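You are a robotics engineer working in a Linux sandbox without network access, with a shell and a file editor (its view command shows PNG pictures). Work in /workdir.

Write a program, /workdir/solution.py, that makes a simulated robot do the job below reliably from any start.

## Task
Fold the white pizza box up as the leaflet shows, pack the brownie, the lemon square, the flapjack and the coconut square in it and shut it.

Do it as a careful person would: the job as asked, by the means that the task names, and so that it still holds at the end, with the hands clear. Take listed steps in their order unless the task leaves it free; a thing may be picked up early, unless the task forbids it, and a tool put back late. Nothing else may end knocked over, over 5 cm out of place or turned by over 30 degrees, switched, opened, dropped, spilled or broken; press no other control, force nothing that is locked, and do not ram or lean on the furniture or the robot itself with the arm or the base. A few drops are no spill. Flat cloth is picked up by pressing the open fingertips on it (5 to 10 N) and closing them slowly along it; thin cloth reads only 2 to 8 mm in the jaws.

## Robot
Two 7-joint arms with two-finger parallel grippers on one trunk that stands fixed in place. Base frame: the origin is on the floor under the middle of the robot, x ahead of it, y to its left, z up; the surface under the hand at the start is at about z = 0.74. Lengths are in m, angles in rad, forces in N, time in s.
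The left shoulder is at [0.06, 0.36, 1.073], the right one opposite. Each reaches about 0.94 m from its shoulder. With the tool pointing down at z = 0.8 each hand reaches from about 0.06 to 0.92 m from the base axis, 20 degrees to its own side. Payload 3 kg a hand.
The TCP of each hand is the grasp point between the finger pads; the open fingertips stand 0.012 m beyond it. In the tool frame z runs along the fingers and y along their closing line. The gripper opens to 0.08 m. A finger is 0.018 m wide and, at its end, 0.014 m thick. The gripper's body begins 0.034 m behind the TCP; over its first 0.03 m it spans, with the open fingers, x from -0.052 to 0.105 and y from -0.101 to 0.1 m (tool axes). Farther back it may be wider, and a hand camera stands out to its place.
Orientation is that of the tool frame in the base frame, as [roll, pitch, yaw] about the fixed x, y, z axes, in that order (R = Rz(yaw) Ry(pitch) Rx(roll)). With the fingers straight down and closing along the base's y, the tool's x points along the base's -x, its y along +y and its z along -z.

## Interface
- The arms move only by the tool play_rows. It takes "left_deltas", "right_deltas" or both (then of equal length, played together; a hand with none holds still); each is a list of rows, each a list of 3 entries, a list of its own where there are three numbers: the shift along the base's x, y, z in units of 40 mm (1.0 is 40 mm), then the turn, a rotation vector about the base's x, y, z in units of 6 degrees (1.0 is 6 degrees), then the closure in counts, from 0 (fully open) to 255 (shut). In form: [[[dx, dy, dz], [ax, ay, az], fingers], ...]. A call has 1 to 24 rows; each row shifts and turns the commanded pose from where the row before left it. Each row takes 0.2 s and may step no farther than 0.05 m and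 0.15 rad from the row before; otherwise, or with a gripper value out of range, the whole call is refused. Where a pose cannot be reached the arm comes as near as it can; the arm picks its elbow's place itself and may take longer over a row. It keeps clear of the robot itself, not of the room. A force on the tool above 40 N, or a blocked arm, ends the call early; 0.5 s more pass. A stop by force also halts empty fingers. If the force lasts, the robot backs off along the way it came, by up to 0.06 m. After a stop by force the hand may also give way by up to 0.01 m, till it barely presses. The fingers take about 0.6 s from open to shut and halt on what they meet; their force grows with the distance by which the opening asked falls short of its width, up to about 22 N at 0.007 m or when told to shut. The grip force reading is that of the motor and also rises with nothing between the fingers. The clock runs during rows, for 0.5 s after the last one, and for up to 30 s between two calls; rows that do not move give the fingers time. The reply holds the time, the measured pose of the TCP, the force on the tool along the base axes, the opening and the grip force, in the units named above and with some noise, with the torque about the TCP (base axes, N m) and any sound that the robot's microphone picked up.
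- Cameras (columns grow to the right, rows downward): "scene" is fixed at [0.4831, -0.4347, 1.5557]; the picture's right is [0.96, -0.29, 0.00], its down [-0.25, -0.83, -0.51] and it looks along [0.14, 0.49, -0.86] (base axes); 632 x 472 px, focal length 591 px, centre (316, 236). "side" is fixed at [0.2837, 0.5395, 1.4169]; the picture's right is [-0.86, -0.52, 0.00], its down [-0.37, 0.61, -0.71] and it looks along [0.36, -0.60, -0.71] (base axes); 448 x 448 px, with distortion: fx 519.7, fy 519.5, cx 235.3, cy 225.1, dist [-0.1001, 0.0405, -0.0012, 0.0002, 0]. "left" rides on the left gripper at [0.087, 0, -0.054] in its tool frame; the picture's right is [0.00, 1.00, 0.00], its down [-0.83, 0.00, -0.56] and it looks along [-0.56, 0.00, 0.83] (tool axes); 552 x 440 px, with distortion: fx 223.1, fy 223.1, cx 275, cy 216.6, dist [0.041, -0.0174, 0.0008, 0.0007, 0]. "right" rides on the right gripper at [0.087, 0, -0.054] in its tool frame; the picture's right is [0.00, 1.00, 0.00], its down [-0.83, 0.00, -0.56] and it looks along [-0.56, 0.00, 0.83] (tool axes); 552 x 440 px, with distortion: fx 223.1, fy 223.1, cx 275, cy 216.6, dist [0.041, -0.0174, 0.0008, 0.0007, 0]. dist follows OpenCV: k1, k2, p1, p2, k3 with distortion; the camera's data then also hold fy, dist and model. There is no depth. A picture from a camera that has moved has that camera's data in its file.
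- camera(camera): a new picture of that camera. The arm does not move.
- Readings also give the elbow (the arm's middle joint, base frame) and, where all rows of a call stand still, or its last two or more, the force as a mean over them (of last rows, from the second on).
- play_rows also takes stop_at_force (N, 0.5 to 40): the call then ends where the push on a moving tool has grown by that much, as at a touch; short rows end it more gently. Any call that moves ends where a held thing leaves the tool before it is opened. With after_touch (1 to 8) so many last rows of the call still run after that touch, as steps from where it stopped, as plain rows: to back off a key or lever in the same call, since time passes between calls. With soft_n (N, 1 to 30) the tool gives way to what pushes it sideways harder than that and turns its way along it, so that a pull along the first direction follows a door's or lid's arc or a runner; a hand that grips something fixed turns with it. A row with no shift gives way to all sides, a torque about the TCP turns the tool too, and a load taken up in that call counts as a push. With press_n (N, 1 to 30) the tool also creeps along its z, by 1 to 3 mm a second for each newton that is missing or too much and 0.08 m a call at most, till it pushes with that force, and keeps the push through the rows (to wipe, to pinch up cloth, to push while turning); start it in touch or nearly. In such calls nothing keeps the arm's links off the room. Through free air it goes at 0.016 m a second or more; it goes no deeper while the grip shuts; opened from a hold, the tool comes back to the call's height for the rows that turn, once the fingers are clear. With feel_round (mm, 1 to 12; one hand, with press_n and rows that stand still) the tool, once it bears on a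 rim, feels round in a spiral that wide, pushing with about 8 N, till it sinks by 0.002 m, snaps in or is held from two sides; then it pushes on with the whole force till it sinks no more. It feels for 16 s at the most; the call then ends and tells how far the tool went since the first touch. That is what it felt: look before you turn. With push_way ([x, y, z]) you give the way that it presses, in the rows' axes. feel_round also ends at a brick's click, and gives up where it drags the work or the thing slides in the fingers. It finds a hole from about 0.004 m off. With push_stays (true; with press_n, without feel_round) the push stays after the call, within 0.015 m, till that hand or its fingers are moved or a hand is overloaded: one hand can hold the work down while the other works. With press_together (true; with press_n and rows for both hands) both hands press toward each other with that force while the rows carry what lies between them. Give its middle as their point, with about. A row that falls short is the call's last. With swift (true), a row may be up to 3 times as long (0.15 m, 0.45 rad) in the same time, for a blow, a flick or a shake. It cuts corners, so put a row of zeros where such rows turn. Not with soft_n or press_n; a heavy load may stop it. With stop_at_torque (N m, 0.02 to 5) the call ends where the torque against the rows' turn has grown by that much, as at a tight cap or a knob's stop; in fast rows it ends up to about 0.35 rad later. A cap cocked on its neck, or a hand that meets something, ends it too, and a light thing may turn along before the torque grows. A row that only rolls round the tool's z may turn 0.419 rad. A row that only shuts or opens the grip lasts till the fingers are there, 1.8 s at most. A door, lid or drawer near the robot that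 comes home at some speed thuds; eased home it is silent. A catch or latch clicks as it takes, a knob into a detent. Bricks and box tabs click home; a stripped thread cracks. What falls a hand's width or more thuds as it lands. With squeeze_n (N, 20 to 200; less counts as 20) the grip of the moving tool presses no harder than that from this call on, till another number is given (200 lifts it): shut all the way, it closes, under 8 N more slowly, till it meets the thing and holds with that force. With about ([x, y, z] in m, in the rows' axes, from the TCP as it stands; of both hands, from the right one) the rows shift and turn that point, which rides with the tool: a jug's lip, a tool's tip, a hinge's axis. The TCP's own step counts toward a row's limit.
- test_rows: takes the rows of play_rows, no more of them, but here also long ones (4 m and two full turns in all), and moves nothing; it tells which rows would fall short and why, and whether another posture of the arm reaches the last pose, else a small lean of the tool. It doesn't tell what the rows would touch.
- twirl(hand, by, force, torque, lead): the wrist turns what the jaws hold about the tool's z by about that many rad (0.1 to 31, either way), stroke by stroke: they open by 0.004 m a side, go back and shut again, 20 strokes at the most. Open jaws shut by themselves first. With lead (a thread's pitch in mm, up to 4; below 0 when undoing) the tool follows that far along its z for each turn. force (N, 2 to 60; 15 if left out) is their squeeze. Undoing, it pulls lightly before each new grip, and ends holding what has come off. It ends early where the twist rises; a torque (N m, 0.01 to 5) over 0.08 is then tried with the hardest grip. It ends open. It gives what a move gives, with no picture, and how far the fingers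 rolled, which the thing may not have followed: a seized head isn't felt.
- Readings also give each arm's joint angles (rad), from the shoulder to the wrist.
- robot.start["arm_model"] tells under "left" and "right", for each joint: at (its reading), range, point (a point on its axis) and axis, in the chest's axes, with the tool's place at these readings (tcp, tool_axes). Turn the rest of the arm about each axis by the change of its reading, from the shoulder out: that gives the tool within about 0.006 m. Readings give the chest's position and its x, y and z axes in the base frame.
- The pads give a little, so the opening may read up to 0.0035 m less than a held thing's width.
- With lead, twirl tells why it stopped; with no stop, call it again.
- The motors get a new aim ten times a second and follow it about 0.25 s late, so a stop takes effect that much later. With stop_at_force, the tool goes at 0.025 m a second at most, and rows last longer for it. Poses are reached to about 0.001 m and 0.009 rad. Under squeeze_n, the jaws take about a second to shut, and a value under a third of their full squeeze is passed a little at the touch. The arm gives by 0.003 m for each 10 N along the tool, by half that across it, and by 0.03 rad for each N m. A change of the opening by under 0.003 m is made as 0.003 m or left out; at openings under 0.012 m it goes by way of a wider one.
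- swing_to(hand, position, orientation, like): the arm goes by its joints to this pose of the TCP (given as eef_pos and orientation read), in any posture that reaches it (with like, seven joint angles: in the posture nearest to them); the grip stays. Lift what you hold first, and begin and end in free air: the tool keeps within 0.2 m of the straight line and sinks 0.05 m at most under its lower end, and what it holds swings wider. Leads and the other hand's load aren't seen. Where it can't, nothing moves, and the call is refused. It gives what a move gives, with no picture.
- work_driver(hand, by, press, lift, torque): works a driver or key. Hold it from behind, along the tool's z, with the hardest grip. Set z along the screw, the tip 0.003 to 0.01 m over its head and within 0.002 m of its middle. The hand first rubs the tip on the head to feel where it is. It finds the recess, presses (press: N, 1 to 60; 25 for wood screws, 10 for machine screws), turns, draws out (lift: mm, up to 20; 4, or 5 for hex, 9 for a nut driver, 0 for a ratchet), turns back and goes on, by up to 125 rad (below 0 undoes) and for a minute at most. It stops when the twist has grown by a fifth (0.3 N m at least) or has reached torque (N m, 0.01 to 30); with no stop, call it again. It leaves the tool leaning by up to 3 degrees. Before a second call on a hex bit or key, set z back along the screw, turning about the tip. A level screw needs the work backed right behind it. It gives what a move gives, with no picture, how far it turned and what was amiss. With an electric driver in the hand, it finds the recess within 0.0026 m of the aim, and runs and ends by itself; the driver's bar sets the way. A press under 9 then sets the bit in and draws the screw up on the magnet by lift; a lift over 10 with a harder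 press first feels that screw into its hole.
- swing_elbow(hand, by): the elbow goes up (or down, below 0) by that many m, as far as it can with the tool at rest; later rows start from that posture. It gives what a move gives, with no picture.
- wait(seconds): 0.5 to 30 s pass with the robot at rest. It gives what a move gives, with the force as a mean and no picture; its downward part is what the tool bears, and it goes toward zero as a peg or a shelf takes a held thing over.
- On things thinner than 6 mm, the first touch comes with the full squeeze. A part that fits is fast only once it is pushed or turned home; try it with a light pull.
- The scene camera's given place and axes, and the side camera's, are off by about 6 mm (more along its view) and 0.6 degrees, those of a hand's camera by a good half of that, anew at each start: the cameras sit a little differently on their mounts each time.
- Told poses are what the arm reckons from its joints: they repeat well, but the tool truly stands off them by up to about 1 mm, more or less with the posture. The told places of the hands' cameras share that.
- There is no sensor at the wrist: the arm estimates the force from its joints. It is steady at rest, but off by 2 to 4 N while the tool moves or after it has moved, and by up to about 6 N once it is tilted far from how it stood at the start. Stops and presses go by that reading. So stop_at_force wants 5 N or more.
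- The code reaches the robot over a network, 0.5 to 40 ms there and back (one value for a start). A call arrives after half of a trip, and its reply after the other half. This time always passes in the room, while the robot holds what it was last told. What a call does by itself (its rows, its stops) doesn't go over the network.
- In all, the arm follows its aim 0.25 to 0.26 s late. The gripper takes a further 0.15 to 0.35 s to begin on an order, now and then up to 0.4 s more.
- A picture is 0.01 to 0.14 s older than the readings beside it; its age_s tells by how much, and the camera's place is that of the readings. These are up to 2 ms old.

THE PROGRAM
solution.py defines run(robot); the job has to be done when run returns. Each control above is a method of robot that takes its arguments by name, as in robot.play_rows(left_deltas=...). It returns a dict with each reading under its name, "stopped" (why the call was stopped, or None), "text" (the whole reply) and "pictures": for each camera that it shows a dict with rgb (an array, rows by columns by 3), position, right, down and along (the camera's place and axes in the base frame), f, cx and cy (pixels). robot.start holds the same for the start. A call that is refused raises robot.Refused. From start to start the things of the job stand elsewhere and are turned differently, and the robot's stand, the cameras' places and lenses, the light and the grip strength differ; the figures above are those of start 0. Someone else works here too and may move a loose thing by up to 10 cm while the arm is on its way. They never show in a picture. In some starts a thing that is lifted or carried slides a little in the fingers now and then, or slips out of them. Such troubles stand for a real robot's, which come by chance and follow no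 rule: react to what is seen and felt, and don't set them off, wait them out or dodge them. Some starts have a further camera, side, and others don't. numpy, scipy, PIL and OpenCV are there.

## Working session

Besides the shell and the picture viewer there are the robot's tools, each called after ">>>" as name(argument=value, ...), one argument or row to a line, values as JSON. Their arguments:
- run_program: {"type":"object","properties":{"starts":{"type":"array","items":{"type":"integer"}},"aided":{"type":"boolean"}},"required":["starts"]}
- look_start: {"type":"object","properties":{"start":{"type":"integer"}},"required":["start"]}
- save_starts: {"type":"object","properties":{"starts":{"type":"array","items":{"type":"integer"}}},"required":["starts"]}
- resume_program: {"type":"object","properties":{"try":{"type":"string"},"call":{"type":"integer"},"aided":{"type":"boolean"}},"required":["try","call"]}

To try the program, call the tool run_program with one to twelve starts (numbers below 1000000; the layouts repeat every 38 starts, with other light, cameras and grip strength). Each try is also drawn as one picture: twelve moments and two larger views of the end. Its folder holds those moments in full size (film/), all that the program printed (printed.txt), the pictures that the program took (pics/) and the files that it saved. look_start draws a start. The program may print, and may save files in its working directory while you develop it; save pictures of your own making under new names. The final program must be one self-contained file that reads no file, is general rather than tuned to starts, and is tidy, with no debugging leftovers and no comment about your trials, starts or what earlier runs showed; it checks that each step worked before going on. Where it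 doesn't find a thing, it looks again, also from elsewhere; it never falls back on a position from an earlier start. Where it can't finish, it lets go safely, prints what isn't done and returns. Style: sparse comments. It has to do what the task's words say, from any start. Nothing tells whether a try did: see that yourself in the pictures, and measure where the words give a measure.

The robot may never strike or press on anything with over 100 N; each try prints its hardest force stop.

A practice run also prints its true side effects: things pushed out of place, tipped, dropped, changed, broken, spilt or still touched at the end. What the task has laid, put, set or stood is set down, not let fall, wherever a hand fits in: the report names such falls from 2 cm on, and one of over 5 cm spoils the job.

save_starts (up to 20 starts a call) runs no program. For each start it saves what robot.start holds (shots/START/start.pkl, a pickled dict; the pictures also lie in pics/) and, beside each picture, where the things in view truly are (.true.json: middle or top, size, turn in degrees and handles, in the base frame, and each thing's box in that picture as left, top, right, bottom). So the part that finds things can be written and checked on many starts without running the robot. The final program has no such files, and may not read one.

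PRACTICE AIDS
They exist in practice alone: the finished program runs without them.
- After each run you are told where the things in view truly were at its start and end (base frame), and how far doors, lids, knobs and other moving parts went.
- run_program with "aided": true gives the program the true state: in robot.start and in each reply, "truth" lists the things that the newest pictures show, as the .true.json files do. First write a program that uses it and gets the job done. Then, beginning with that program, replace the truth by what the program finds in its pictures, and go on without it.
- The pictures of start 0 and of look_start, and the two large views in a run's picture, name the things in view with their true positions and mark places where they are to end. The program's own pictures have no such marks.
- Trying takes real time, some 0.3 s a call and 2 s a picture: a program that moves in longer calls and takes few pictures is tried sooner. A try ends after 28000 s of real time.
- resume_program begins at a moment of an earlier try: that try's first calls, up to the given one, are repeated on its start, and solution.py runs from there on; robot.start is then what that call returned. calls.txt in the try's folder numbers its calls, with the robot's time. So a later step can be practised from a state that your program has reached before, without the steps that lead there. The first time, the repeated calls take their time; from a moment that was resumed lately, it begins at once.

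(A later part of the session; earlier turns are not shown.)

```bash
cd /workdir; cat src/job.py src/shut.py src/aid.py src/debug.py
```

```text
TRIES = 4
EARS = {'near back ear': (-1, -1), 'far back ear': (1, -1), 'near front ear': (-1, 1), 'far front ear': (1, 1)}
LATCHED = {'near side': 88.7, 'far side': 88.7, 'front': 89.5, 'top': 79.5, 'inner': 99.5, 'near front ear': 89.7, 'far front ear': 89.7}
ROLLS = [{'front': front, 'top': 0.45 * fold, 'inner': 0.55 * fold} for front in range(0, 100, 10) for fold in range(0, 190, 15)]
LIDS = [{'back': back, 'lid': lid} for back in range(0, 95, 6) for lid in range(0, 95, 6) if back >= lid - 6]
LOOKOUTS = {FRONT: (vec(-0.02, 0.09, 0.17), posture(-EX), OPEN), BACK: (vec(-0.02, -0.19, 0.17), posture(-EX), OPEN)}
OVERLOOKS = {FRONT: (vec(-0.06, 0.11, 0.27), posture(-EX), OPEN), BACK: (vec(-0.06, -0.17, 0.27), posture(-EX), OPEN)}
ENDWAYS = {FRONT: (vec(0, 0.10, 0.17), posture(EY), OPEN), BACK: (vec(0, -0.21, 0.17), posture(-EY), OPEN)}


def any_angle(name):
    return [{name: angle} for angle in range(0, 130, 3)]


class Job:
    def __init__(self, robot):
        self.robot, self.hands, self.box, self.room = robot, Hands(robot), Box(), Room()
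        self.unpacked = list(CAKE_COLOURS)

    def view(self, hand):
        arm = self.hands.arm[hand]
        view = View(self.robot.camera(camera=arm)['pictures'][arm], arm, self.box.mounts[arm], self.hands.read(hand, 'opening'))
        if arm in self.box.whites:
            view.set_white(self.box.whites[arm])
        return view

    def views_from(self, poses, elbows=None):
        with contextlib.suppress(Trouble):
            self.hands.travel(poses, height=min(0.27, *(pose[0][2] for pose in poses.values())))
            for hand in poses if elbows else ():
                self.hands.spread_elbow(hand, elbows)
        return [self.view(hand) for hand in poses]

    def aloft(self, hand):
        """A pose high over the table and out of the other hand's way."""
        tcp = SHOULDERS[self.hands.arm[hand]] * vec(0, 0.8, 0) + vec(0.60, 0, TABLE + 0.41)
        return (*self.hands.to_work(tcp, posture(-EX, EX, 4)), OPEN)

    def survey(self):
        return self.views_from({hand: self.aloft(hand) for hand in (FRONT, BACK)}, 14)

    def adopt(self):
        self.hands.set_frame(self.box.to_base(np.zeros(3)), self.box.place[2], self.box.mirrored)

    def find_blank(self):
        """Finds the flat box, and with it the cameras' true places on the hands."""
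        for _ in range(TRIES):
            self.adopt()
            views = self.survey()
            self.box.search(views, range(-90, 90, 3), (False, True))
            self.box.learn_white(views)
            self.box.refine(views, 8)
            self.adopt()
            views += self.views_from(ENDWAYS) + self.views_from(LOOKOUTS, 22)
            self.box.learn_white(views)
            share = [self.box.refine(views, reach, True) for reach in (14, 6, 3)][-1]
            self.adopt()
            if share > 0.75:
                return share
            self.box = Box()
        raise Trouble('the flat box was not found')

    def look(self, *choices, poses=LOOKOUTS):
        """Measures where the box lies; each of `choices` lists the ways in which some of its panels may stand."""
        for _ in range(TRIES):
            views = self.views_from(poses, 22)
            self.box.refine(views, 12)
            for options in choices:
                self.box.scan(views, options)
            share = [self.box.refine(views, reach) for reach in (6, 3)][-1]
            if share > 0.6:
                self.adopt()
                return share
            note(self.hands, 'LOST', share)
            views = self.survey()
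            self.box.search(views, self.hands.yaw + np.arange(-45, 46, 3), [self.box.mirrored])
            self.box.refine(views, 8)
            self.adopt()
        raise Trouble('the box is out of sight')

    def attempt(self, action, *arguments):
        """Does a step; if it goes wrong, the hands let go and the pictures have to tell what came of it."""
        try:
            action(self.hands, *arguments)
        except Trouble as trouble:
            note(self.hands, 'TROUBLE', action.__name__, trouble)
            self.hands.withdraw()

    def tries(self, what, done):
        """Counts the tries at a step till it is done."""
        for number in range(TRIES):
            if done():
                return
            yield number
        if not done():
            raise Trouble(what)

    def make_room(self, stage, following, handle):
        """Slides the box to where the stage can be done, unless it lies there."""
        views = self.survey()
        self.room.find_cakes(views, self.unpacked)
        self.room.chart(views, self.box)
        goal, margin = best_place(self.room, self.box, stage, following)

        def placed():
            present = stage.margins(self.room, self.box, self.box.place[None, :2], self.box.place[2])[0]
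            note(self.hands, 'room', self.box.place * vec(1e3, 1e3, 1), goal * vec(1e3, 1e3, 1), vec(present, margin) * 1000, len(self.room.cakes))
            return present > min(margin - 0.005, 0.012) and abs(self.box.place[2] - goal[2]) < 5

        for _ in range(TRIES):
            if placed():
                break
            self.attempt(slide, self.box, way_to(self.room, self.box, goal, handle), handle)
            self.adopt()
            self.look()

    def fold_ear(self, name, compact=False):
        angles = self.box.angles
        for _ in self.tries(f'the {name} does not stay up', lambda: angles[name] > 78):
            self.attempt(fold_ear, *EARS[name], compact, angles[name])
            angles[name] = 92
            self.look(any_angle(name))

    def make_tray(self):
        angles = self.box.angles

        def rolled():
            return min(angles['near side'], angles['far side'], angles['front']) > 78 and angles['top'] + angles['inner'] > 150

        for number in self.tries('the front wall does not stay rolled in', lambda: rolled() and self.hands.clicks >= 2):
            if rolled():
                self.attempt(latch_again)
            else:
                self.attempt(make_tray, angles['front'] + angles['top'] + angles['inner'] > 14)
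            angles.update(LATCHED)
            if self.hands.clicks >= 2:
                self.box.fixed = set(LATCHED)
                self.look()
            else:
                self.look(any_angle('near side'), any_angle('far side'), ROLLS, any_angle('near side'), any_angle('far side'))

    def bend_rim(self, name):
        angles = self.box.angles
        for _ in self.tries(f'the {name} does not bend', lambda: angles[name] > 10):
            self.attempt(bend_rim, name)
            angles[name] = 17
            self.look(any_angle(name))

    def fold_rim(self, name):
        angles, (top, least) = self.box.angles, (108, 50) if name == 'flap' else (165, 84)
        for _ in self.tries(f'the {name} does not stay up', lambda: angles[name] > least):
            self.attempt(fold_rim, name, top)
            angles[name] = least + 9
            self.look(any_angle(name))

    def cake(self, name):
        """A cake's foot and yaw in the work frame."""
        foot, yaw = self.room.cakes[name]
        way = self.hands.axes.T @ turn(EZ, yaw) @ EX
        return self.box.to_work(foot), np.degrees(np.arctan2(way[1], way[0]))

    def find_cake(self, name):
        """Looks for a cake from high up, then from lower down over one spot after another."""
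        spots = [(0.66, 0.12), (0.66, -0.12), (0.5, 0.12), (0.5, -0.12), (0.64, 0.3), (0.64, -0.3)]
        self.room.find_cakes(self.survey(), [name])
        for x, y in spots:
            if name in self.room.cakes:
                return
            hand = self.take_turn(vec(x, y, TABLE))
            self.room.find_cakes(self.views_from({hand: (*self.hands.to_work(vec(x, y, TABLE + 0.2), posture(-EX)), OPEN)}), [name])
        if name not in self.room.cakes:
            raise Trouble(f'the {name} was not found')

    def take_turn(self, point):
        """The hand that is nearer to a point; the other one gets out of its way."""
        hand, other = sorted((FRONT, BACK), key=lambda hand: np.linalg.norm(point - SHOULDERS[self.hands.arm[hand]]))
        if np.linalg.norm(self.hands.at(other)[0] - parked(self.hands, other)[0]) > 0.01:
            self.hands.travel({other: parked(self.hands, other)}, height=0.17)
        return hand

    def sight(self, hand, name, earlier=None):
        """Measures a cake anew, with an earlier outline of it if that agrees; returns its outline."""
        foot, _ = self.room.cakes.pop(name)
        found = sightings(self.view(hand), name, CARD if in_box(self.box.to_work(foot)) else foot[2] - TABLE)
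        if not found:
            raise Trouble(f'the {name} is not where it was')
        misfit, *self.room.cakes[name], outline = found[0]
        if earlier:
            both, foot, yaw = fit_cake([outline, earlier], 0.006)
            if both < misfit + 0.0008:
                self.room.cakes[name] = vec(*foot[:2], np.clip(foot[2] - 0.001, TABLE, TABLE + 0.010)), yaw
            note(self.hands, 'pair', both * 1000, (foot[2] - TABLE) * 1000)
        self.check_cake(name, misfit)
        return outline

    def check_cake(self, name, misfit):
        pass

    def hover(self, name):
        """Brings a hand over a cake, and follows the cake till it is seen to lie right under the fingers."""
        hands, others = self.hands, [self.cake(other) for other in self.room.cakes if other != name]
        for _ in range(TRIES):
            hand = self.take_turn(self.room.cakes[name][0])
            first = plan_grip(hands, hand, *self.cake(name), others, afar=True)
            hands.follow(hand, [(*pose, counts(first.opening)) for pose in first.approach()], free=True)
            outline = self.sight(hand, name)
            grip = second = plan_grip(hands, hand, *self.cake(name), others)
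            if second.near(first, 0.03):
                hands.follow(hand, [(*second.pose(0.07), counts(second.opening)), second.pose(0.03)], free=True)
                if not in_box(second.foot):
                    self.sight(hand, name, outline)
                    grip = plan_grip(hands, hand, *self.cake(name), others)
                if grip.near(second, 0.012):
                    hands.follow(hand, [(*grip.pose(0.03), counts(grip.opening))], free=True)
                    return grip
                hands.follow(hand, [second.pose(0.11)])
        raise Trouble(f'the {name} does not keep still')

    def held(self, grip, name, view):
        """How far the cake has slid across the fingers."""
        tip, axes = self.hands.at(grip.hand)
        slide = slide_in_hand(view, name, self.box.to_base(grip.cake(tip, axes)), self.hands.axes @ axes)
        note(self.hands, 'slide', None if slide is None else slide * 1000)
        self.check_cake(name, None)
        if slide is None or abs(slide[0]) > 0.025 or slide[1] > 0.015:
            raise Trouble(f'the {name} is not in the hand')
        return slide[0] - np.clip(slide[0], -0.0015, 0.0015)

    def packed_cakes(self, but=None):
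        return [self.cake(name) for name in self.room.cakes if name != but and in_box(self.cake(name)[0])]

    def move_cake(self, name):
        hands, place = self.hands, free_place(name, self.packed_cakes(name))
        if not place:
            raise Trouble(f'no room is left for the {name}')
        grip = self.hover(name)
        note(hands, 'grip', name, grip.hand, round(grip.yaw), grip.lean, np.array(place) * 1000)
        del self.room.cakes[name]
        try:
            take_cake(hands, grip)
            self.held(grip, name, self.view(grip.hand))
            carry_cake(hands, grip, place)
            view = self.view(grip.hand)
            slid, in_place = self.held(grip, name, view), self.box.still_there(view)
            if in_place:
                set_cake_down(hands, grip, place, slid)
            else:
                put_cake_back(hands, grip, place)
        finally:
            let_cake_go(hands, grip.hand)
        if not in_place:
            raise Trouble('the box has been moved')
        foot = vec(*place[:2], CARD)
        self.room.cakes[name] = self.box.to_base(foot), 0.0
        hands.follow(grip.hand, [overhead(foot, setting(grip, place, 0)[1])], free=True)
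        self.sight(grip.hand, name)

    def pack(self, name):
        later = [other for other in self.unpacked if other != name]

        def packed():
            if name not in self.room.cakes:
                self.find_cake(name)
            return in_box(self.cake(name)[0]) and leave_room(later, self.packed_cakes())

        for _ in self.tries(f'the {name} is not in the box', packed):
            try:
                self.move_cake(name)
            except Trouble as trouble:
                note(self.hands, 'TROUBLE', trouble)
                self.room.cakes.pop(name, None)
                self.hands.withdraw()
                self.look()
        self.unpacked.remove(name)

    def shut(self):
        angles = self.box.angles
        self.look()
        for _ in self.tries('the lid does not stay raised', lambda: angles['back'] + angles['lid'] > 30):
            self.attempt(raise_lid)
            angles.update(back=42, lid=2)
            self.look(LIDS, any_angle('flap'), poses=OVERLOOKS)
        for _ in self.tries('the lid does not stay shut', lambda: angles['back'] + angles['lid'] > 175):
            self.attempt(shut_lid)
            angles.update(back=90, lid=90, flap=88)
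            self.look(LIDS, poses=OVERLOOKS)
            break

    def fold(self):
        self.find_blank()
        self.fold_ear('near back ear', True)
        self.make_room(TRAY, NEAR_RIM, EAR_HANDLE)
        for name in EARS:
            self.fold_ear(name)
        self.make_tray()
        self.make_room(NEAR_RIM, FAR_RIM, WALL_HANDLE)
        self.bend_rim('near wing')
        self.bend_rim('flap')
        self.make_room(FAR_RIM, PACKING, WALL_HANDLE)
        self.bend_rim('far wing')
        for name in ('flap', 'near wing', 'far wing'):
            self.fold_rim(name)
        self.make_room(PACKING, None, WALL_HANDLE)
        for name in PLACES:
            self.pack(name)
        self.shut()


def behind(y, z, lean):
    """The pose that has the front corners of the back hand's fingertips at (y, z)."""
    return vec(0, y, z) - 0.009 * vec(0, cos(lean), sin(lean)), posture(-EY, -EY, lean), counts(0.06)


def before(y, z, lean):
    """The pose that has the inner corners of the front hand's fingertips at (y, z)."""
    return vec(0, y, z) + 0.009 * vec(0, cos(lean), -sin(lean)), posture(EY, EY, lean), counts(0.06)


def astride(lean):
    """The back hand's pose with its fingers on the box's back corner and its body over the lid."""
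    along, ahead = vec(0, sin(lean), cos(lean)), vec(0, cos(lean), -sin(lean))
    return vec(0, -0.0865, 0.0505) - 0.041 * along - 0.009 * ahead, posture(-EY, EY, lean)


def under_lid(angle, radius=0.194):
    return behind(-0.0867 - radius * cos(angle), radius * sin(angle), np.interp(angle, [8, 19, 50], [25, 40, 50]))


DOWN_THE_LID = [(-0.084, 0.15, 50), (-0.086, 0.115, 42), (-0.101, 0.095, 25), (-0.101, 0.036, 25)]


def stand_lid(hands, first):
    """Gets behind the lid, which rests above the angle `first`, and pushes the back wall upright."""
    hands.travel({BACK: under_lid(first, 0.245)}, height=0.23)
    hands.follow(BACK, [under_lid(first + 1, 0.205)] + [under_lid(angle) for angle in np.linspace(first + 6, 90, (96 - first) // 7)])
    note(hands, 'upright')
    hands.follow(BACK, [behind(*place) for place in DOWN_THE_LID], step=0.015)
    note(hands, 'back wall')


def raise_lid(hands, top=65):
    """Breaks the back crease in, so that the lid stays half raised."""
    hinge, wing, wall = vec(0, -0.0867, CARD / 2), vec(-0.0755, -0.24, 0.026), vec(0.0822, 0.052, 0.032)
    hands.travel({BACK: (wing, posture(-EY), counts(0.03)), FRONT: (wall, posture(EY, EY, 15), counts(0.03))})
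    take_card(hands, {BACK: (wing, None), FRONT: (wall, None)})
    hands.shift(FRONT, -0.004 * EZ)

    def pose(angle):
        return hinge + turn(-EX, angle) @ (wing - hinge), turn(-EX, angle / 3) @ posture(-EY)

    hands.follow(BACK, [pose(angle) for angle in np.linspace(0, top, 12)] + [pose(top)] * 4)
    note(hands, 'raised')
    hands.follow(BACK, [pose(angle) for angle in np.linspace(top, 33, 4)] + [(*pose(33), counts(0.03))])
    hands.shift(BACK, vec(0, 0.01, 0.06))
    stand_lid(hands, 7)
    hands.wait(1.0)
    hands.follow(BACK, [behind(*place) for place in DOWN_THE_LID[::-1]] + [under_lid(angle) for angle in (85, 70, 55, 40)]
                 + [under_lid(33), under_lid(30, 0.25)], step=0.03)
    hands.follow(FRONT, [(wall, None, counts(0.04))])
    hands.shift(FRONT, 0.06 * EZ, free=True)
    note(hands, 'half raised')


def shut_lid(hands):
    hands.travel({FRONT: before(0.0836, 0.063, 40)}, height=0.1)
    hands.shift(FRONT, -0.010 * EZ)
    hands.shift(FRONT, -0.002 * EZ - 0.002 * EY)
    hands.press(FRONT, 20)
    stand_lid(hands, 30)
    hands.follow(BACK, [behind(-0.0865, 0.036, 20), behind(-0.0865, 0.036, 0), behind(-0.0865, 0.024, 0)], step=0.006)
    note(hands, 'half shut')
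    hands.follow(FRONT, [before(0.09, 0.064, 40), before(0.13, 0.08, 30), before(0.15, 0.09, 8)], step=0.01, free=True)
    note(hands, 'free')
    hands.follow(BACK, [astride(0)], step=0.005)
    note(hands, 'lower')
    hands.follow(FRONT, [before(0.125, 0.068, 8)], free=True)
    hands.follow(FRONT, [before(0.10, 0.068, 8), before(0.087, 0.062, 8)], step=0.006)
    note(hands, 'touched')
    hands.follow(FRONT, [before(0.0735, 0.057, 8)], step=0.005)
    note(hands, 'pushed')
    for lean, y in ((11, 0.0735), (17, 0.0735), (22, 0.077), (22, 0.095)):
        hands.play({BACK: [astride(lean)] * 3, FRONT: [before(y, 0.057, 8)] * 3})
        note(hands, 'tuck', lean)
    hands.follow(FRONT, [before(0.12, 0.09, 8)], step=0.02)
    hands.follow(BACK, [(astride(20)[0] + vec(0, -0.015, 0.015), astride(10)[1]), (vec(0, -0.17, 0.1), posture(-EY))], step=0.01)
    note(hands, 'back off')


import copy
NAMES={'lid flap':'flap','lid':'lid','right lid wing':'near wing','left lid wing':'far wing','right back ear':'near back ear','left back ear':'far back ear','right front ear':'near front ear','left front ear':'far front ear','inner wall':'inner','wall top':'top','front wall':'front','back wall':'back','right side':'near side','left side':'far side'}
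TRUTH = {}
MODEL = {'left': {'at': [0.04625, 0.04328, 0.06248, 2.01586, -0.00227, 1.08263, 0.10926], 'range': [[-2.86234, 2.86234], [-1.72788, 1.72788], [-2.86234, 2.86234], [0.10472, 3.03687], [-2.86234, 2.86234], [-0.57596, 3.12414], [-3.64774, 2.07694]], 'point': [[0.06, 0.36, 0.0], [0.06, 0.36, 0.0], [0.0736, 0.3594, 0.3157], [0.1556, 0.3504, 0.3121], [0.5311, 0.3091, 0.2049], [0.5311, 0.3091, 0.2049], [0.6186, 0.2994, 0.0979]], 'axis': [[0.0, 0.0, -1.0], [0.0462, 0.9989, 0.0], [-0.0432, 0.002, -0.9991], [0.1085, 0.9941, -0.0027], [-0.8778, 0.0971, 0.4691], [0.1096, 0.994, -0.0007], [0.0002, 0.0007, 1.0]], 'slides': [False, False, False, False, False, False, False], 'tcp': [0.6186, 0.2993, -0.0021], 'tool_axes': [[-1.0, 0.0006, 0.0002], [0.0006, 1.0, -0.0007], [-0.0002, -0.0007, -1.0]]}, 'right': {'at': [0.18064, -0.15917, 0.08482, 2.47261, 0.01937, 0.82781, 0.25272], 'range': [[-2.86234, 2.86234], [-1.72788, 1.72788], [-2.86234, 2.86234], [0.10472, 3.03687], [-2.86234, 2.86234], [-0.57596, 3.12414], [-3.64774, 2.07694]], 'point': [[0.06, -0.36, 0.0], [0.06, -0.36, 0.0], [0.0107, -0.369, 0.312], [0.0893, -0.3475, 0.325], [0.4168, -0.2616, 0.126], [0.4168, -0.2616, 0.126], [0.502, -0.2397, 0.0189]], 'axis': [[0.0, 0.0, 1.0], [-0.1797, 0.9837, 0.0], [-0.1559, -0.0285, 0.9874], [-0.2613, 0.9652, -0.0134], [0.7131, 0.1837, -0.6766], [-0.2487, 0.9686, 0.0008], [-0.0004, 0.0008, -1.0]], 'slides': [False, False, False, False, False, False, False], 'tcp': [0.502, -0.2396, -0.0811], 'tool_axes': [[-1.0, 0.0014, 0.0004], [0.0014, 1.0, 0.0008], [-0.0004, 0.0008, -1.0]]}}
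def truth_state():
    b=TRUTH['white pizza box']; yaw=(b['yaw']+360)%360-180; m=abs(yaw)>90; A={}
    for n,t in TRUTH.items():
        k=NAMES.get(n.replace('white pizza box ',''))
        if k and m: k=k.replace('near','#').replace('far','near').replace('#','far')
        if k: A[k]=t['now']
    return vec(*b['centre'][:2],b['yaw'] if m else yaw),m,A
def keep(**kw):
    with open('shots.pkl','ab') as f: pickle.dump(kw,f)
class DevJob(Job):
    rescue = False
    def __init__(s, robot):
        robot = Counted(robot)
        if 'left_opening' not in robot.start: robot.start = robot.wait(seconds=0.5)
        robot.start = dict(robot.start); robot.start.setdefault('arm_model', MODEL)
        Job.__init__(s, robot)
        for t in robot.start.get('truth', []): TRUTH[t['name']] = t
        h = s.hands
        for arm in h.aims:
            fz = h.reply[arm+'_force'][2]
            if fz > 7: h.aims[arm] = h.aims[arm][0]-GIVE*fz*EZ, h.aims[arm][1]
        camera = robot.camera
        def seen(**kw):
            r = camera(**kw)
            for t in r.get('truth', []): TRUTH[t['name']] = t
            p = r['pictures'][kw['camera']]
            import inspect
            keep(kind='shot', n=robot.n, cam=kw['camera'], pic={k:v for k,v in p.items() if k!='rgb'}, truth=dict(TRUTH), box=copy.deepcopy(vars(s.box)),
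                 opening=h.reply.get(kw['camera']+'_opening'), tool={a: h.measured(a) for a in ('left','right')}, who=[f.function for f in inspect.stack()[1:8]])
            if 'truth' in r: h.reply = dict(h.reply, truth=list(TRUTH.values()))
            return r
        robot.camera = seen
    def compare(s, tag, share):
        if TRUTH:
            tp, m, A = truth_state()
            e = (s.box.place - tp) * [1e3, 1e3, 1]
            bad = {k: '%.0f/%.0f' % (s.box.angles[k], v) for k, v in A.items() if abs(s.box.angles[k] - v) > 4}
            print('# %d %s %.0fs share %.2f err' % (s.robot.n, tag, s.hands.reply['t'], share), e, bad, [round(np.degrees(np.arcsin(arm_pose(MODEL[a], np.array(s.hands.reply[a+'_joint angles']))[2][2]))*(1 if a=='right' else -1)) for a in ('left','right')], file=LOG)
            if s.rescue and (np.abs(e).max() > 3 or m != s.box.mirrored):
                print('# RESCUE', file=LOG); s.box.place, s.box.mirrored = tp, m; s.box.angles.update({k: v*(abs(v)>3) for k, v in A.items()}); s.adopt()
        else: print('# %d %s %.0fs share %.2f' % (s.robot.n, tag, s.hands.reply['t'], share), s.box.place*[1e3,1e3,1], {k: round(v) for k, v in s.box.angles.items() if v}, file=LOG)
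        keep(kind='state', n=s.robot.n, box=vars(s.box), cakes=s.room.cakes, low=np.packbits(s.room.low), unpacked=s.unpacked)
    def check_cake(s, name, misfit):
        t = TRUTH.get(name)
        if not t: return
        p = s.box.to_work(vec(*t['centre']))*1000
        if misfit is None: print('# %d CAKE %s at' % (s.robot.n, name[:5]), p, 'tilt', t['tilt'], 'hand', *[s.hands.at(h)[0]*1000 for h in (FRONT,BACK) if s.hands.at(h)[0][2]<.15], file=LOG)
        else:
            foot, yaw = s.room.cakes[name]
            print('# %d CAKE %s at' % (s.robot.n, name[:5]), p, 'tilt', t['tilt'], 'err', (foot+0.011*EZ-vec(*t['centre']))*1000, round((yaw-t['yaw']+45)%90-45), 'misfit %.1f' % (misfit*1000), file=LOG)
        keep(kind='state', n=s.robot.n, box=vars(s.box), cakes=s.room.cakes, low=np.packbits(s.room.low), unpacked=s.unpacked)
    def find_blank(s):
        r = Job.find_blank(s); s.compare('BLANK', r); return r
    def look(s, *a, **k):
        r = Job.look(s, *a, **k); s.compare('LOOK %s' % [list(o[0])[0] for o in a], r); return r
    def restore(s, text):
        import base64, zlib
        d = pickle.loads(zlib.decompress(base64.b64decode(text)))
        vars(s.box).update(d['box']); s.room.cakes = d['cakes']; s.unpacked = d['unpacked']
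        s.room.low = np.unpackbits(d['low'])[:s.room.low.size].reshape(s.room.low.shape) > 0; s.adopt()
def guarded(f):
    def run(robot):
        import traceback
        j = DevJob(robot)
        try: f(j)
        except Exception: tb=traceback.format_exc(); print('# EXC', re.findall(r'line (\d+), in (\w+)',tb)[1:], tb.split('\n')[-2], file=LOG); print(tb.split('\n')[-2][:150])
        note(j.hands, 'end')
    return run


import pickle
np.set_printoptions(precision=1, suppress=True, linewidth=200)
SHORT = {'lid flap':'flap','lid':'lid','right lid wing':'wingN','left lid wing':'wingF','right back ear':'bEN','left back ear':'bEF','right front ear':'fEN','left front ear':'fEF','inner wall':'inner','wall top':'top','front wall':'front','back wall':'back','right side':'sideN','left side':'sideF'}
LOOK = []
DEV = {}
LOG = open('log.txt', 'w', buffering=1)
def state(s, L=None):
    out = ''
    for t in (L or s.reply).get('truth', []):
        n = t['name'].replace('white pizza box','').strip()
        if n == '': out = 'box%s %d t%d '%(np.round(s.axes.T@(np.array(t['centre'])-s.origin)*1000).astype(int), t['yaw'], t['tilt']) + out
        elif n in SHORT and abs(t['now']) > 0.5: out += ('%s=%.'+str(DEV.get('digits',0))+'f ')%(SHORT[n], t['now'])
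    return out
def _log(s, paths):
    import inspect
    L = s.reply
    who = [f.function for f in inspect.stack()[2:8] if f.function not in ('follow','shift','travel','play','run','<module>','_run_code','_run_module_as_main','touch')][:2]
    extra = [l for l in L['text'].split('\n') if l.split(':')[0] not in L and 'joints allow a turn' not in l]
    snd = {k:v for k,v in L.items() if re.search('sound|heard|hear|short', k)}
    print(s.robot.n, '%.0fs'%L['t'], '/'.join(who), *['%s%s e%s F%s o%.1f'%(h[0].upper(), s.at(h)[0]*1000, (s.at(h)[0]-s.aim(h)[0])*1000, s.force(h), s.read(h,'opening')*1000) for h in paths], *['(%s z%.1f F%s)'%(h[0], s.at(h)[0][2]*1000, np.round(s.force(h)).astype(int)) for h in (FRONT,BACK) if h not in paths],
          ('TOUCH' if 'as was asked' in L['stopped'] else L['stopped'][:200]) if L['stopped'] else '', extra or '', snd or '', state(s), file=LOG)
Hands.log = _log
class Counted:
    def __init__(s, robot): s.r = robot; s.n = 0; s.start = robot.start; s.Refused = robot.Refused
    def __getattr__(s, k):
        def f(**kw):
            s.n += 1
            return getattr(s.r, k)(**kw)
        return f
def note(h, *a):
    if LOOK: snap(h, *LOOK)
    print('#', h.robot.n, *a, state(h), file=LOG)
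def snap(h, *cams):
    for c in cams: r = h.robot.camera(camera=h.arm.get(c, c))
    if 'truth' in r: h.reply = dict(h.reply, truth=r['truth'])
    return r['pictures'][h.arm.get(c, c)]
def true_frame(h):
    t = [t for t in h.reply['truth'] if t['name'] == 'white pizza box'][0]
    yaw = (t['yaw'] + 360) % 360 - 180
    mirrored = abs(yaw) > 90
    h.set_frame([*t['centre'][:2], 0.74], t['yaw'] if mirrored else yaw, mirrored)
def resume(robot):
    robot = Counted(robot)
    if 'left_opening' not in robot.start: robot.start = robot.wait(seconds=0.5)
    h = Hands(robot)
    if any(t["name"] == "white pizza box" for t in h.reply["truth"]): true_frame(h)
    for arm in h.aims:
        fz = h.reply[arm+'_force'][2]
        if fz > 7: h.aims[arm] = h.aims[arm][0]-GIVE*fz*EZ, h.aims[arm][1]
    return h
def guarded(f):
    def run(robot):
        import traceback
        h = resume(robot)
        try: f(h)
        except Exception: tb=traceback.format_exc(); print(re.findall(r'line (\d+), in (\w+)',tb)[1:], tb.split('\n')[-2], file=LOG); print(tb.split('\n')[-2])
        note(h, 'end')
    return run
```

```bash
cd /workdir; cat src/see.py src/room.py
```

```text
TABLE = 0.74


def blank_panels():
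    """Name: (parent, point of the crease, direction when flat, convex outline) for each panel."""
    def band(half, first, last):
        return [(-half, first), (half, first), (half, last), (-half, last)]

    panels = {'floor': (None, (0, 0), EY, band(0.0817, -0.0867, 0.0867)),
              'front': ('floor', (0, 0.0867), EY, band(0.0817, 0.0867, 0.1347)),
              'top': ('front', (0, 0.1347), EY, band(0.078, 0.1347, 0.1413)),
              'inner': ('top', (0, 0.1413), EY, band(0.078, 0.1413, 0.1865)),
              'back': ('floor', (0, -0.0867), -EY, band(0.0817, -0.0867, -0.1347)),
              'lid': ('back', (0, -0.1347), -EY, band(0.077, -0.1347, -0.2976)),
              'flap': ('lid', (0, -0.2976), -EY, [(-0.072, -0.2976), (0.072, -0.2976), (0.061, -0.3376), (-0.061, -0.3376)])}
    for where, side in (('near', -1), ('far', 1)):
        parts = {'side': ('floor', (0.0817, 0), side * EX, [(0.0817, -0.083), (0.1297, -0.083), (0.1297, 0.083), (0.0817, 0.083)]),
                 'front ear': (where + ' side', (0, 0.083), EY,
                               [(0.0845, 0.083), (0.128, 0.083), (0.128, 0.123), (0.118, 0.1425), (0.0845, 0.1425)]),
                 'back ear': (where + ' side', (0, -0.083), -EY,
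                              [(0.0845, -0.083), (0.128, -0.083), (0.128, -0.119), (0.118, -0.138), (0.0845, -0.138)]),
                 'tab': ('inner', (0, 0.1865), EY, [(0.027, 0.1865), (0.060, 0.1865), (0.060, 0.1898), (0.027, 0.1898)]),
                 'wing': ('lid', (0.077, 0), side * EX,
                          [(0.077, -0.139), (0.094, -0.147), (0.1015, -0.157), (0.117, -0.184), (0.117, -0.276), (0.077, -0.290)])}
        for name, (parent, crease, out, outline) in parts.items():
            panels[f'{where} {name}'] = parent, (side * crease[0], crease[1]), out, [(side * x, y) for x, y in outline]
    return panels


class Blank:
    """The shape of the box, with points spread along the edges of its panels."""

    def __init__(self):
        self.panels = blank_panels()
        self.names = list(self.panels)
        self.bounds, points, normals, owners = [], [], [], []
        for index, (*_, outline) in enumerate(self.panels.values()):
            corners = np.column_stack([outline, np.full(len(outline), CARD / 2)])
            bounds = []
            for first, last in zip(corners, np.roll(corners, -1, 0)):
                length = np.linalg.norm(last - first)
                normal = np.cross(last - first, EZ) / length
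                normal *= np.sign(normal @ (first - corners.mean(0)))
                bounds.append((*normal, normal @ first))
                count = int(length / 0.007)
                points += [first + (last - first) * (part + 0.5) / count for part in range(count)]
                normals += [normal] * count
                owners += [index] * count
            self.bounds.append(np.array(bounds))
        self.points, self.normals, self.owners = np.array(points), np.array(normals), np.array(owners)
        self.cut = ~self.covers(self.points + 0.001 * self.normals)
        self.rim = ~self.covers(self.points + 0.005 * self.normals)

    def covers(self, points, margin=0.0):
        return np.any([(points @ bounds[:, :3].T < bounds[:, 3] + margin).all(-1) for bounds in self.bounds], 0)

    def fold(self, angles):
        """The turn and shift of each panel."""
        placed = {None: (np.eye(3), np.zeros(3))}
        for name, (parent, crease, out, _) in self.panels.items():
            spin, shift = placed[parent]
            if angles.get(name):
                own, crease = turn(vec(out[1], -out[0], 0), angles[name]), vec(*crease, CARD / 2)
                spin, shift = spin @ own, shift + spin @ (crease - own @ crease)
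            placed[name] = spin, shift
        return [np.array([placed[name][part] for name in self.names]) for part in (0, 1)]

    def first_hit(self, folded, eye, points):
        """How far along the way from the eye to each point the nearest panel lies."""
        nearest = np.full(len(points), np.inf)
        for spin, shift, bounds in zip(*folded, self.bounds):
            start, ways = (eye - shift) @ spin, (points - eye) @ spin
            parts = (CARD / 2 - start[2]) / np.where(np.abs(ways[:, 2]) > 1e-9, ways[:, 2], 1e-9)
            inside = ((start + parts[:, None] * ways) @ bounds[:, :3].T < bounds[:, 3]).all(1)
            nearest = np.where(inside & (parts > 0), np.minimum(nearest, parts), nearest)
        return nearest

    def place(self, folded, picked, points):
        owners = self.owners[picked]
        return np.einsum('nij,nj->ni', folded[0][owners], points) + folded[1][owners]

    def edges(self, folded, eye):
        """The edge points that show as card against something else: indices, and places when flat."""
        spins = folded[0][self.owners]
        points = self.place(folded, slice(None), self.points)
        outward, sight = np.einsum('nij,nj->ni', spins, self.normals), eye - points
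        sight /= np.linalg.norm(sight, axis=1)[:, None]
        facing = (spins[:, :, 2] * sight).sum(1)
        face = points + CARD / 2 * np.sign(facing)[:, None] * spins[:, :, 2]
        shown = (self.first_hit(folded, eye, points - 0.001 * outward) > 0.99) & (np.abs(facing) > 0.2)
        brown = self.cut & ((outward * sight).sum(1) > 0.5) & (points[:, 2] > 0.008)
        free = np.isinf(self.first_hit(folded, eye, face + 0.005 * outward)) & (self.cut | (points[:, 2] > 0.008))
        picked = np.flatnonzero(shown & (brown | free))
        return picked, self.points[picked] + CARD / 2 * np.sign(facing[picked])[:, None] * EZ


BLANK = Blank()


def frame(place, mirrored):
    """The axes and origin of the work frame for a box at (x, y, yaw)."""
    return turn(EZ, place[2]) @ np.diag([1.0, -1.0 if mirrored else 1.0, 1.0]), vec(*place[:2], TABLE)


def sample(image, pixels):
    columns, rows = np.moveaxis(pixels, -1, 0)
    return ndimage.map_coordinates(image, [rows, columns], order=1, mode='nearest')


class View:
    """A picture of a hand camera."""

    def __init__(self, picture, arm, mount, opening=0.08):
        self.picture, self.arm, self.sway = picture, arm, np.zeros(3)
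        self.told = np.column_stack([picture[key] for key in ('right', 'down', 'along')])
        self.set_mount(mount)
        self.rgb = cv2.GaussianBlur(picture['rgb'].astype(np.float32), (0, 0), 0.7)
        red, green, blue = np.moveaxis(np.log(self.rgb + 4), 2, 0)
        self.colours = np.dstack([green - red, green - blue, (red + green + blue) / 3])
        self.pale = np.minimum(np.minimum(red, green), blue) - (green - red)
        rows, columns = np.indices(red.shape)
        x, y = np.abs(columns - picture['cx']) / picture['f'], (rows - picture['cy']) / picture['f']
        self.clear = (y < np.where(x > (opening / 2 - 0.005) / 0.105, 0.25, 0.82)).astype(np.float32)
        self.clear[:4] = self.clear[:, :4] = self.clear[:, -4:] = 0
        self.tints = self.card = None

    def set_mount(self, mount):
        self.eye = np.array(self.picture['position']) + self.told @ mount[:3] + self.sway
        self.axes = self.told @ Rotation.from_rotvec(mount[3:]).as_matrix()

    def set_white(self, white):
        """Gives each pixel its colour against the card's, and its likeness to card."""
        self.tints = self.colours - white
        alike = np.clip(1.25 - np.hypot(self.tints[..., 0], 0.6 * self.tints[..., 1]) / 0.085, 0, 1)
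        glare = np.clip((self.rgb.min(2) - 222) / 15, 0, 1)
        self.card = np.maximum(alike * np.clip((self.tints[..., 2] + 1.3) / 0.4, 0, 1), glare)

    def project(self, points):
        x, y, depth = np.moveaxis((points - self.eye) @ self.axes, -1, 0)
        x, y = (np.clip(value / np.maximum(depth, 0.01), -1.6, 1.6) for value in (x, y))
        k1, k2, p1, p2, k3 = self.picture.get('dist', np.zeros(5))
        square = x * x + y * y
        scale = 1 + square * (k1 + square * (k2 + square * k3))
        x, y = x * scale + 2 * p1 * x * y + p2 * (square + 2 * x * x), y * scale + p1 * (square + 2 * y * y) + 2 * p2 * x * y
        return np.stack([self.picture['f'] * x + self.picture['cx'],
                         self.picture.get('fy', self.picture['f']) * y + self.picture['cy']], -1)

    def locate(self, pixel, height):
        """Roughly the point at this height over the table that a pixel shows."""
        ray = self.axes @ vec(*(pixel - vec(self.picture['cx'], self.picture['cy'])), self.picture['f'])
        return self.eye + ray * (TABLE + height - self.eye[2]) / min(ray[2], -1)

    def shows(self, pixels):
        return sample(self.clear, pixels) > 0.99

    def colour_at(self, points):
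        pixels = self.project(points)
        return np.column_stack([sample(self.colours[..., part], pixels[self.shows(pixels)]) for part in range(3)])


STEP = 0.004
GRID = np.stack(np.meshgrid(np.arange(0.1, 1.2, STEP), np.arange(-0.95, 0.95, STEP), indexing='ij'), -1)


def plan_view(view, image, height=0.0):
    """The image as laid out on a level plane, with NaN where the view doesn't show it."""
    pixels = view.project(np.dstack([GRID, np.full(GRID.shape[:2], TABLE + height)]))
    return np.where(view.shows(pixels), sample(image, pixels), np.nan)


class Box:
    """Where the box is and how far its creases are folded, as the pictures show."""

    def __init__(self):
        self.place, self.mirrored = vec(0.6, 0, 0), False
        self.angles = dict.fromkeys(BLANK.names, 0.0)
        self.mounts = {'left': np.zeros(6), 'right': np.zeros(6)}
        self.whites, self.fixed = {}, set()

    def to_base(self, points, place=None):
        axes, origin = frame(self.place if place is None else place, self.mirrored)
        return origin + points @ axes.T

    def to_work(self, points):
        axes, origin = frame(self.place, self.mirrored)
        return (points - origin) @ axes

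    def search(self, views, yaws, mirrorings):
        """Tries the box's outline all over the table."""
        plans = [ndimage.uniform_filter(np.nan_to_num(plan, nan=-1e3), 2)
                 for plan in (plan_view(view, view.pale) for view in views)]
        first, size = np.round((vec(0.4, -0.5) - GRID[0, 0]) / STEP).astype(int), (100, 250)
        folded, best = BLANK.fold(self.angles), -np.inf
        outlines = []
        for view in views:
            eye = self.to_work(view.eye)
            picked, flat = BLANK.edges(folded, eye)
            picked, flat = picked[BLANK.rim[picked]][::2], flat[BLANK.rim[picked]][::2]
            pair = np.array([BLANK.place(folded, picked, flat + off * BLANK.normals[picked]) for off in (-0.007, 0.007)])
            outlines.append(eye + (pair - eye) * eye[2] / (eye[2] - pair[..., 2:]))
        for mirrored in mirrorings:
            for yaw in yaws:
                score = np.zeros(size)
                for plan, outline in zip(plans, outlines):
                    cells = first + np.round((outline @ frame((0, 0, yaw), mirrored)[0].T)[..., :2] / STEP).astype(int)
                    for pair in cells.transpose(1, 0, 2):
                        inside, outside = (plan[row:row + size[0], column:column + size[1]] for row, column in pair)
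                        if inside.shape == outside.shape == size:
                            score += np.clip(inside - outside, -0.3, 0.3) * (np.minimum(inside, outside) > 0)
                if score.max() > best:
                    best, cell = score.max(), first + np.unravel_index(score.argmax(), size)
                    self.place, self.mirrored = vec(*GRID[tuple(cell)], yaw), mirrored

    def learn_white(self, views):
        """Takes each camera's white from the flat blank."""
        spots = self.to_base(np.array([(x, y, CARD) for x in np.linspace(-0.06, 0.06, 7) for y in np.linspace(-0.27, 0.15, 22)]))
        for arm in self.mounts:
            colours = np.vstack([view.colour_at(spots) for view in views if view.arm == arm])
            if len(colours) < 20:
                colours = np.vstack([view.colour_at(spots) for view in views])
            self.whites[arm] = np.median(colours[colours[:, 2] <= np.percentile(colours[:, 2], 70)], 0)
        for view in views:
            view.set_white(self.whites[view.arm])

    def outline(self):
        """Points on the edges that lie low, in the work frame."""
        points = BLANK.place(BLANK.fold(self.angles), slice(None), BLANK.points)
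        return points[(points[:, 2] < 0.035) & (BLANK.rim | (np.abs(points[:, 0]) > 0.08))][::2]

    def cover(self, view):
        """The pixels that the box takes up, and a few more."""
        mask = np.zeros(view.clear.shape, np.uint8)
        for spin, shift, (*_, outline) in zip(*BLANK.fold(self.angles), BLANK.panels.values()):
            corners = view.project(self.to_base(shift + np.column_stack([outline, np.full(len(outline), CARD / 2)]) @ spin.T))
            cv2.fillConvexPoly(mask, np.round(corners).astype(np.int32), 1)
        return cv2.dilate(mask, np.ones((5, 5), np.uint8))

    def edges(self, view, folded):
        """The edge points that a view should show, with their pixels and outward normals."""
        picked, flat = BLANK.edges(folded, self.to_work(view.eye))
        normals = BLANK.normals[picked]
        pixels, along, out = (view.project(self.to_base(BLANK.place(folded, picked, flat + off)))
                              for off in (0, 0.001 * np.cross(normals, EZ), 0.001 * normals))
        across = (along - pixels)[:, ::-1] * vec(1, -1)
        across *= (np.sign((across * (out - pixels)).sum(1)) / (np.linalg.norm(across, axis=1) + 1e-9))[:, None]
        shown = view.shows(pixels)
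        return picked[shown], flat[shown], pixels[shown], across[shown]

    def contrast(self, views, angles):
        """For each edge point that should show, how clearly it does."""
        folded, found = BLANK.fold(angles), []
        for view in views:
            pixels, across = self.edges(view, folded)[2:]
            inside, outside = ([sample(view.card, pixels + side * off * across) for off in (1.5, 3)] for side in (-1, 1))
            found.append(np.max(inside, 0) - np.min(outside, 0))
        return np.concatenate(found)

    def still_there(self, view):
        expected, (_, picked, *_) = self.matches(view, BLANK.fold(self.angles), 6)
        print('# there', len(picked), expected, file=LOG)
        return len(picked) >= 0.2 * expected

    def scan(self, views, options):
        """Takes the one of these sets of angles that fits best."""
        self.angles.update(max(options, key=lambda option: (self.contrast(views, {**self.angles, **option}) - 0.4).sum()))

    def matches(self, view, folded, reach):
        """The edge points that a view should show, each with the nearest edge in the picture."""
        picked, flat, pixels, across = self.edges(view, folded)
        offsets = np.arange(-reach - 3, reach + 3.1, 0.5)
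        lines, middles = pixels[:, None] + offsets[:, None] * across[:, None], offsets[2:-2]
        card = sample(view.card, lines)
        drop = (card[:, :-4] - card[:, 4:]) * (np.abs(middles) <= reach)
        peak = middles[(drop * (1 - 0.4 * np.abs(middles) / reach)).argmax(1)]
        rgb = np.array([sample(view.rgb[..., part], lines) for part in range(3)])
        weights = ((rgb[..., :-4] - rgb[..., 4:]) ** 2).sum(0) * (np.abs(middles - peak[:, None]) < 2.1) + 1e-9
        targets = pixels + (weights @ middles / weights.sum(1))[:, None] * across
        good = drop.max(1) > 0.3
        return len(picked), (view, picked[good], flat[good], targets[good], across[good])

    def refine(self, views, reach, calibrate=False):
        """Draws the model onto the nearest edges; tells what share of it then lies on one."""
        expected, matches = zip(*[self.matches(view, BLANK.fold(self.angles), reach) for view in views])
        names = [name for name, angle in self.angles.items() if angle and name not in self.fixed]
        arms = list(self.mounts) if calibrate else []
        # Value, expected value and spread of all that is fitted; a view's sway stands for the arm's own errors.
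        parts = [(self.place, self.place, vec(0.02, 0.02, 6))]
        parts += [(vec(self.angles[name]), vec(self.angles[name]), vec(2.0)) for name in names]
        parts += [(view.sway, np.zeros(3), np.full(3, 0.0005)) for view in views]
        parts += [(self.mounts[arm], np.zeros(6), np.repeat([0.003, 0.004], 3)) for arm in arms]
        start, prior, spread = map(np.concatenate, zip(*parts))
        cuts = np.cumsum([len(part[0]) for part in parts])[:-1]

        def misses(steps):
            values = iter(np.split(prior + steps * spread, cuts))
            self.place = next(values)
            self.angles.update({name: next(values)[0] for name in names})
            for view in views:
                view.sway = next(values)
            self.mounts.update({arm: next(values) for arm in arms})
            folded, out = BLANK.fold(self.angles), []
            for view, picked, flat, targets, across in matches:
                view.set_mount(self.mounts[view.arm])
                out.append(((view.project(self.to_base(BLANK.place(folded, picked, flat))) - targets) * across).sum(1))
            return np.concatenate(out)

        def robust(steps):
            off, scale = misses(steps), max(reach / 6, 0.5)
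            return np.concatenate([np.sign(off) * np.sqrt(np.log1p((off / scale) ** 2)), steps])

        fit = optimize.least_squares(robust, (start - prior) / spread, max_nfev=8)
        return (np.abs(misses(fit.x)) < 1.5).sum() / max(sum(expected), 1)


CAKE, CAKE_HEIGHT = 0.048, 0.022
# The top of each cake against the card's white: its range of hues, least saturation and range of brightness.
CAKE_COLOURS = {'brownie': (132, 170, 0.18, -3.0, -0.6), 'lemon square': (85, 107, 0.40, -1.4, 0.6),
                'flapjack': (114, 130, 0.30, -1.6, 0.4), 'coconut square': (175, 225, 0.14, -1.0, 0.6)}
FAN = np.array([(cos(angle), sin(angle)) for angle in range(0, 360, 15)])
CAKE_POINTS = np.array([(*(0.020 * vec(x, y) + (0.004 - bevel) * way), z)
                        for x in (-1, 1) for y in (-1, 1) for way in FAN[::2] if way[0] * x > -0.01 and way[1] * y > -0.01
                        for bevel, z in ((0.001, 0), (0, 0.002), (0, CAKE_HEIGHT - 0.002), (0.002, CAKE_HEIGHT))])


def patches(mask, least):
    """The connected parts of a mask that have at least so many pixels."""
    labels, count = ndimage.label(mask)
    return [labels == index for index in np.flatnonzero(np.bincount(labels.ravel())[1:] >= least) + 1]


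def hull(mask):
    return cv2.fillConvexPoly(np.zeros(mask.shape, np.uint8), cv2.convexHull(cv2.findNonZero(mask.astype(np.uint8))), 1) > 0


def rectangle(mask):
    corners = cv2.boxPoints(cv2.minAreaRect(cv2.findNonZero(mask.astype(np.uint8))))
    return cv2.fillConvexPoly(np.zeros(mask.shape, np.uint8), np.round(corners).astype(np.int32), 1) > 0


def cake_colours(view):
    """Which cake's top each pixel looks like, counted from 1, and how much like any cake it is."""
    across, along, brightness = np.moveaxis(view.tints, 2, 0)
    hue, saturation = np.degrees(np.arctan2(along, across)) % 360, np.hypot(across, along)
    tops = np.zeros(hue.shape, int)
    for label, (first, last, least, darkest, brightest) in enumerate(CAKE_COLOURS.values(), 1):
        alike = (hue > first) & (hue < last) & (saturation > least) & (brightness > darkest) & (brightness < brightest)
        tops[ndimage.binary_opening(alike, np.ones((4, 4)))] = label
    return tops, saturation * (hue > 85) * (hue < 225) / np.where(hue > 170, 0.12, 0.22)


def cake_masks(view, name):
    """The pixels of a cake's colour: with the darker sides next to them, and without."""
    tops, warmth = cake_colours(view)
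    away, nearest = ndimage.distance_transform_edt(tops == 0, return_indices=True)
    mine = tops[tuple(nearest)] == list(CAKE_COLOURS).index(name) + 1
    darkness = np.maximum(-0.9 - view.tints[..., 2], 0) / 0.7
    for mask in ((away < 40) & (warmth + darkness > 1), (away < 12) & (warmth > 1.2)):
        mask = ndimage.binary_opening(ndimage.binary_fill_holes(ndimage.binary_closing(mask & mine)), np.ones((5, 5)))
        # Blur makes a dark thing look smaller.
        yield (ndimage.binary_dilation(mask, np.ones((3, 3))) if name == 'brownie' else mask) & (view.clear > 0)


def fit_cake(shapes, height):
    """The misfit, foot and yaw of the cake that has these outlines; two views also give its height."""
    pixels = [np.argwhere(shape)[:, ::-1] for _, shape in shapes]
    extents = [(points @ FAN.T).max(0) + 0.3 for points in pixels]
    start = shapes[0][0].locate(pixels[0].mean(0), height + CAKE_HEIGHT / 2)
    scales = [(start - view.eye) @ view.axes[:, 2] / view.picture['f'] for view, _ in shapes]
    if not 0.03 < np.ptp(pixels[0], axis=0).max() * scales[0] < 0.11:
        return np.inf, start, 0.0

    def foot(values):
        return vec(*values[:2], TABLE + height + values[2] * (len(shapes) > 1))

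    def misses(values):
        points = foot(values) + CAKE_POINTS @ turn(EZ, values[3]).T
        return np.concatenate([((view.project(points) @ FAN.T).max(0) - extent) * scale
                               for (view, _), extent, scale in zip(shapes, extents, scales)])

    fit = min((optimize.least_squares(misses, [*start[:2], 0, yaw], x_scale=[1, 1, 1, 2000], loss='soft_l1', f_scale=0.001,
                                      max_nfev=15) for yaw in (0, 30, 60)), key=lambda fit: fit.cost)
    return np.abs(fit.fun).mean(), foot(fit.x), (fit.x[3] + 45) % 90 - 45


def sightings(view, name, height=0.006):
    """(misfit, foot, yaw, outline) of all in a view that looks like this cake, the likeliest first."""
    found = []
    for patch in (patch for mask in cake_masks(view, name) for patch in patches(mask, 80)):
        shape = hull(patch)
        ring = cv2.dilate(shape.astype(np.uint8), np.ones((9, 9), np.uint8)) > cv2.dilate(shape.astype(np.uint8), None)
        if patch.sum() > 0.7 * shape.sum() and np.percentile(view.tints[ring, 2], 60) > -1.2:
            misfit, foot, yaw = fit_cake([(view, shape)], height)
            found.append((misfit + 0.003 * (view.clear[ring] == 0).mean(), foot, yaw, (view, shape)))
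    return sorted((sighting for sighting in found if sighting[0] < 0.004), key=lambda sighting: sighting[0])


def slide_in_hand(view, name, corners, axes):
    """How far along the tool's x and z a held cake lies from these corners; None where it isn't seen."""
    tops, warmth = cake_colours(view)
    likeness = np.clip(4 * warmth / (0.95 if name == 'brownie' else 2.4) - 2, -1, 1)[::2, ::2]
    squeezed = corners - 0.035 * (corners - corners.mean(0))

    def silhouette(slide):
        outline = cv2.convexHull(np.round(view.project(squeezed + axes[:, ::2] @ slide) * 4).astype(np.int32))
        return cv2.fillConvexPoly(np.zeros(likeness.shape, np.uint8), outline, 1, shift=3) > 0

    slide = np.zeros(2)
    for step in (0.004, 0.001):
        slide = max((slide + step * vec(x, z) for x in range(-6, 7) for z in range(-4, 5)),
                    key=lambda slide: likeness[silhouette(slide)].sum() - 4e3 * np.linalg.norm(slide))
    shape = silhouette(slide)
    own = tops[::2, ::2][shape] == list(CAKE_COLOURS).index(name) + 1
    return slide if likeness[shape].mean() > 0.3 and own.mean() > 0.03 else None


def distances(mask):
    """Each cell's distance from the mask, negative within it."""
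    return (ndimage.distance_transform_edt(~mask) - ndimage.distance_transform_edt(mask)) * STEP


class Room:
    """Where the cakes are, and how far each spot of the table is from its edge and from the things on it."""

    def __init__(self):
        self.cakes, self.low = {}, np.zeros(GRID.shape[:2], bool)
        self.to_edge = self.to_any = self.to_tall = None

    def find_cakes(self, views, names):
        for name in names:
            found = [sighting for view in views for sighting in sightings(view, name) if sighting[0] < 0.002]
            self.cakes.pop(name, None)
            if found:
                self.cakes[name] = min(found, key=lambda sighting: sighting[0])[1:3]

    def chart(self, views, box):
        green, wood, card, seen = np.zeros((4, *GRID.shape[:2]), bool)
        for view in views:
            across, along, brightness = np.moveaxis(cv2.GaussianBlur(view.tints, (0, 0), 0.8), 2, 0)
            images = (np.hypot(across - 0.1, 0.6 * (along - 0.055)) < 0.055) & (brightness > -1.0), \
                     (np.hypot(across + 0.21, 0.6 * (along - 0.3)) < 0.1) & (brightness > -1.0), box.cover(view), view.clear
            for layer, image in zip((green, wood, card, seen), images):
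                layer |= plan_view(view, image.astype(np.float32)) > 0.5
        tops = [rectangle(np.any(parts, 0)) for parts in (patches(ndimage.binary_opening(green, iterations=2), 300),
                                                          patches(ndimage.binary_opening(wood, iterations=2), 2500)) if parts]
        if not tops:
            raise Trouble('the table is not in sight')
        table = ndimage.binary_closing(np.any(tops, 0), np.ones((7, 7)))
        things = ndimage.binary_opening(table & ~(green | card | (wood & ~tops[0])), np.ones((3, 3)))
        for foot, _ in self.cakes.values():
            self.low |= np.linalg.norm(GRID - foot[:2], axis=2) < 0.072
        tall = ndimage.binary_opening(things & ~self.low, np.ones((4, 4))) | (~seen & (GRID[..., 0] > 0.5))
        self.to_edge, self.to_any, self.to_tall = -distances(table), distances(things | tall), distances(tall)
```

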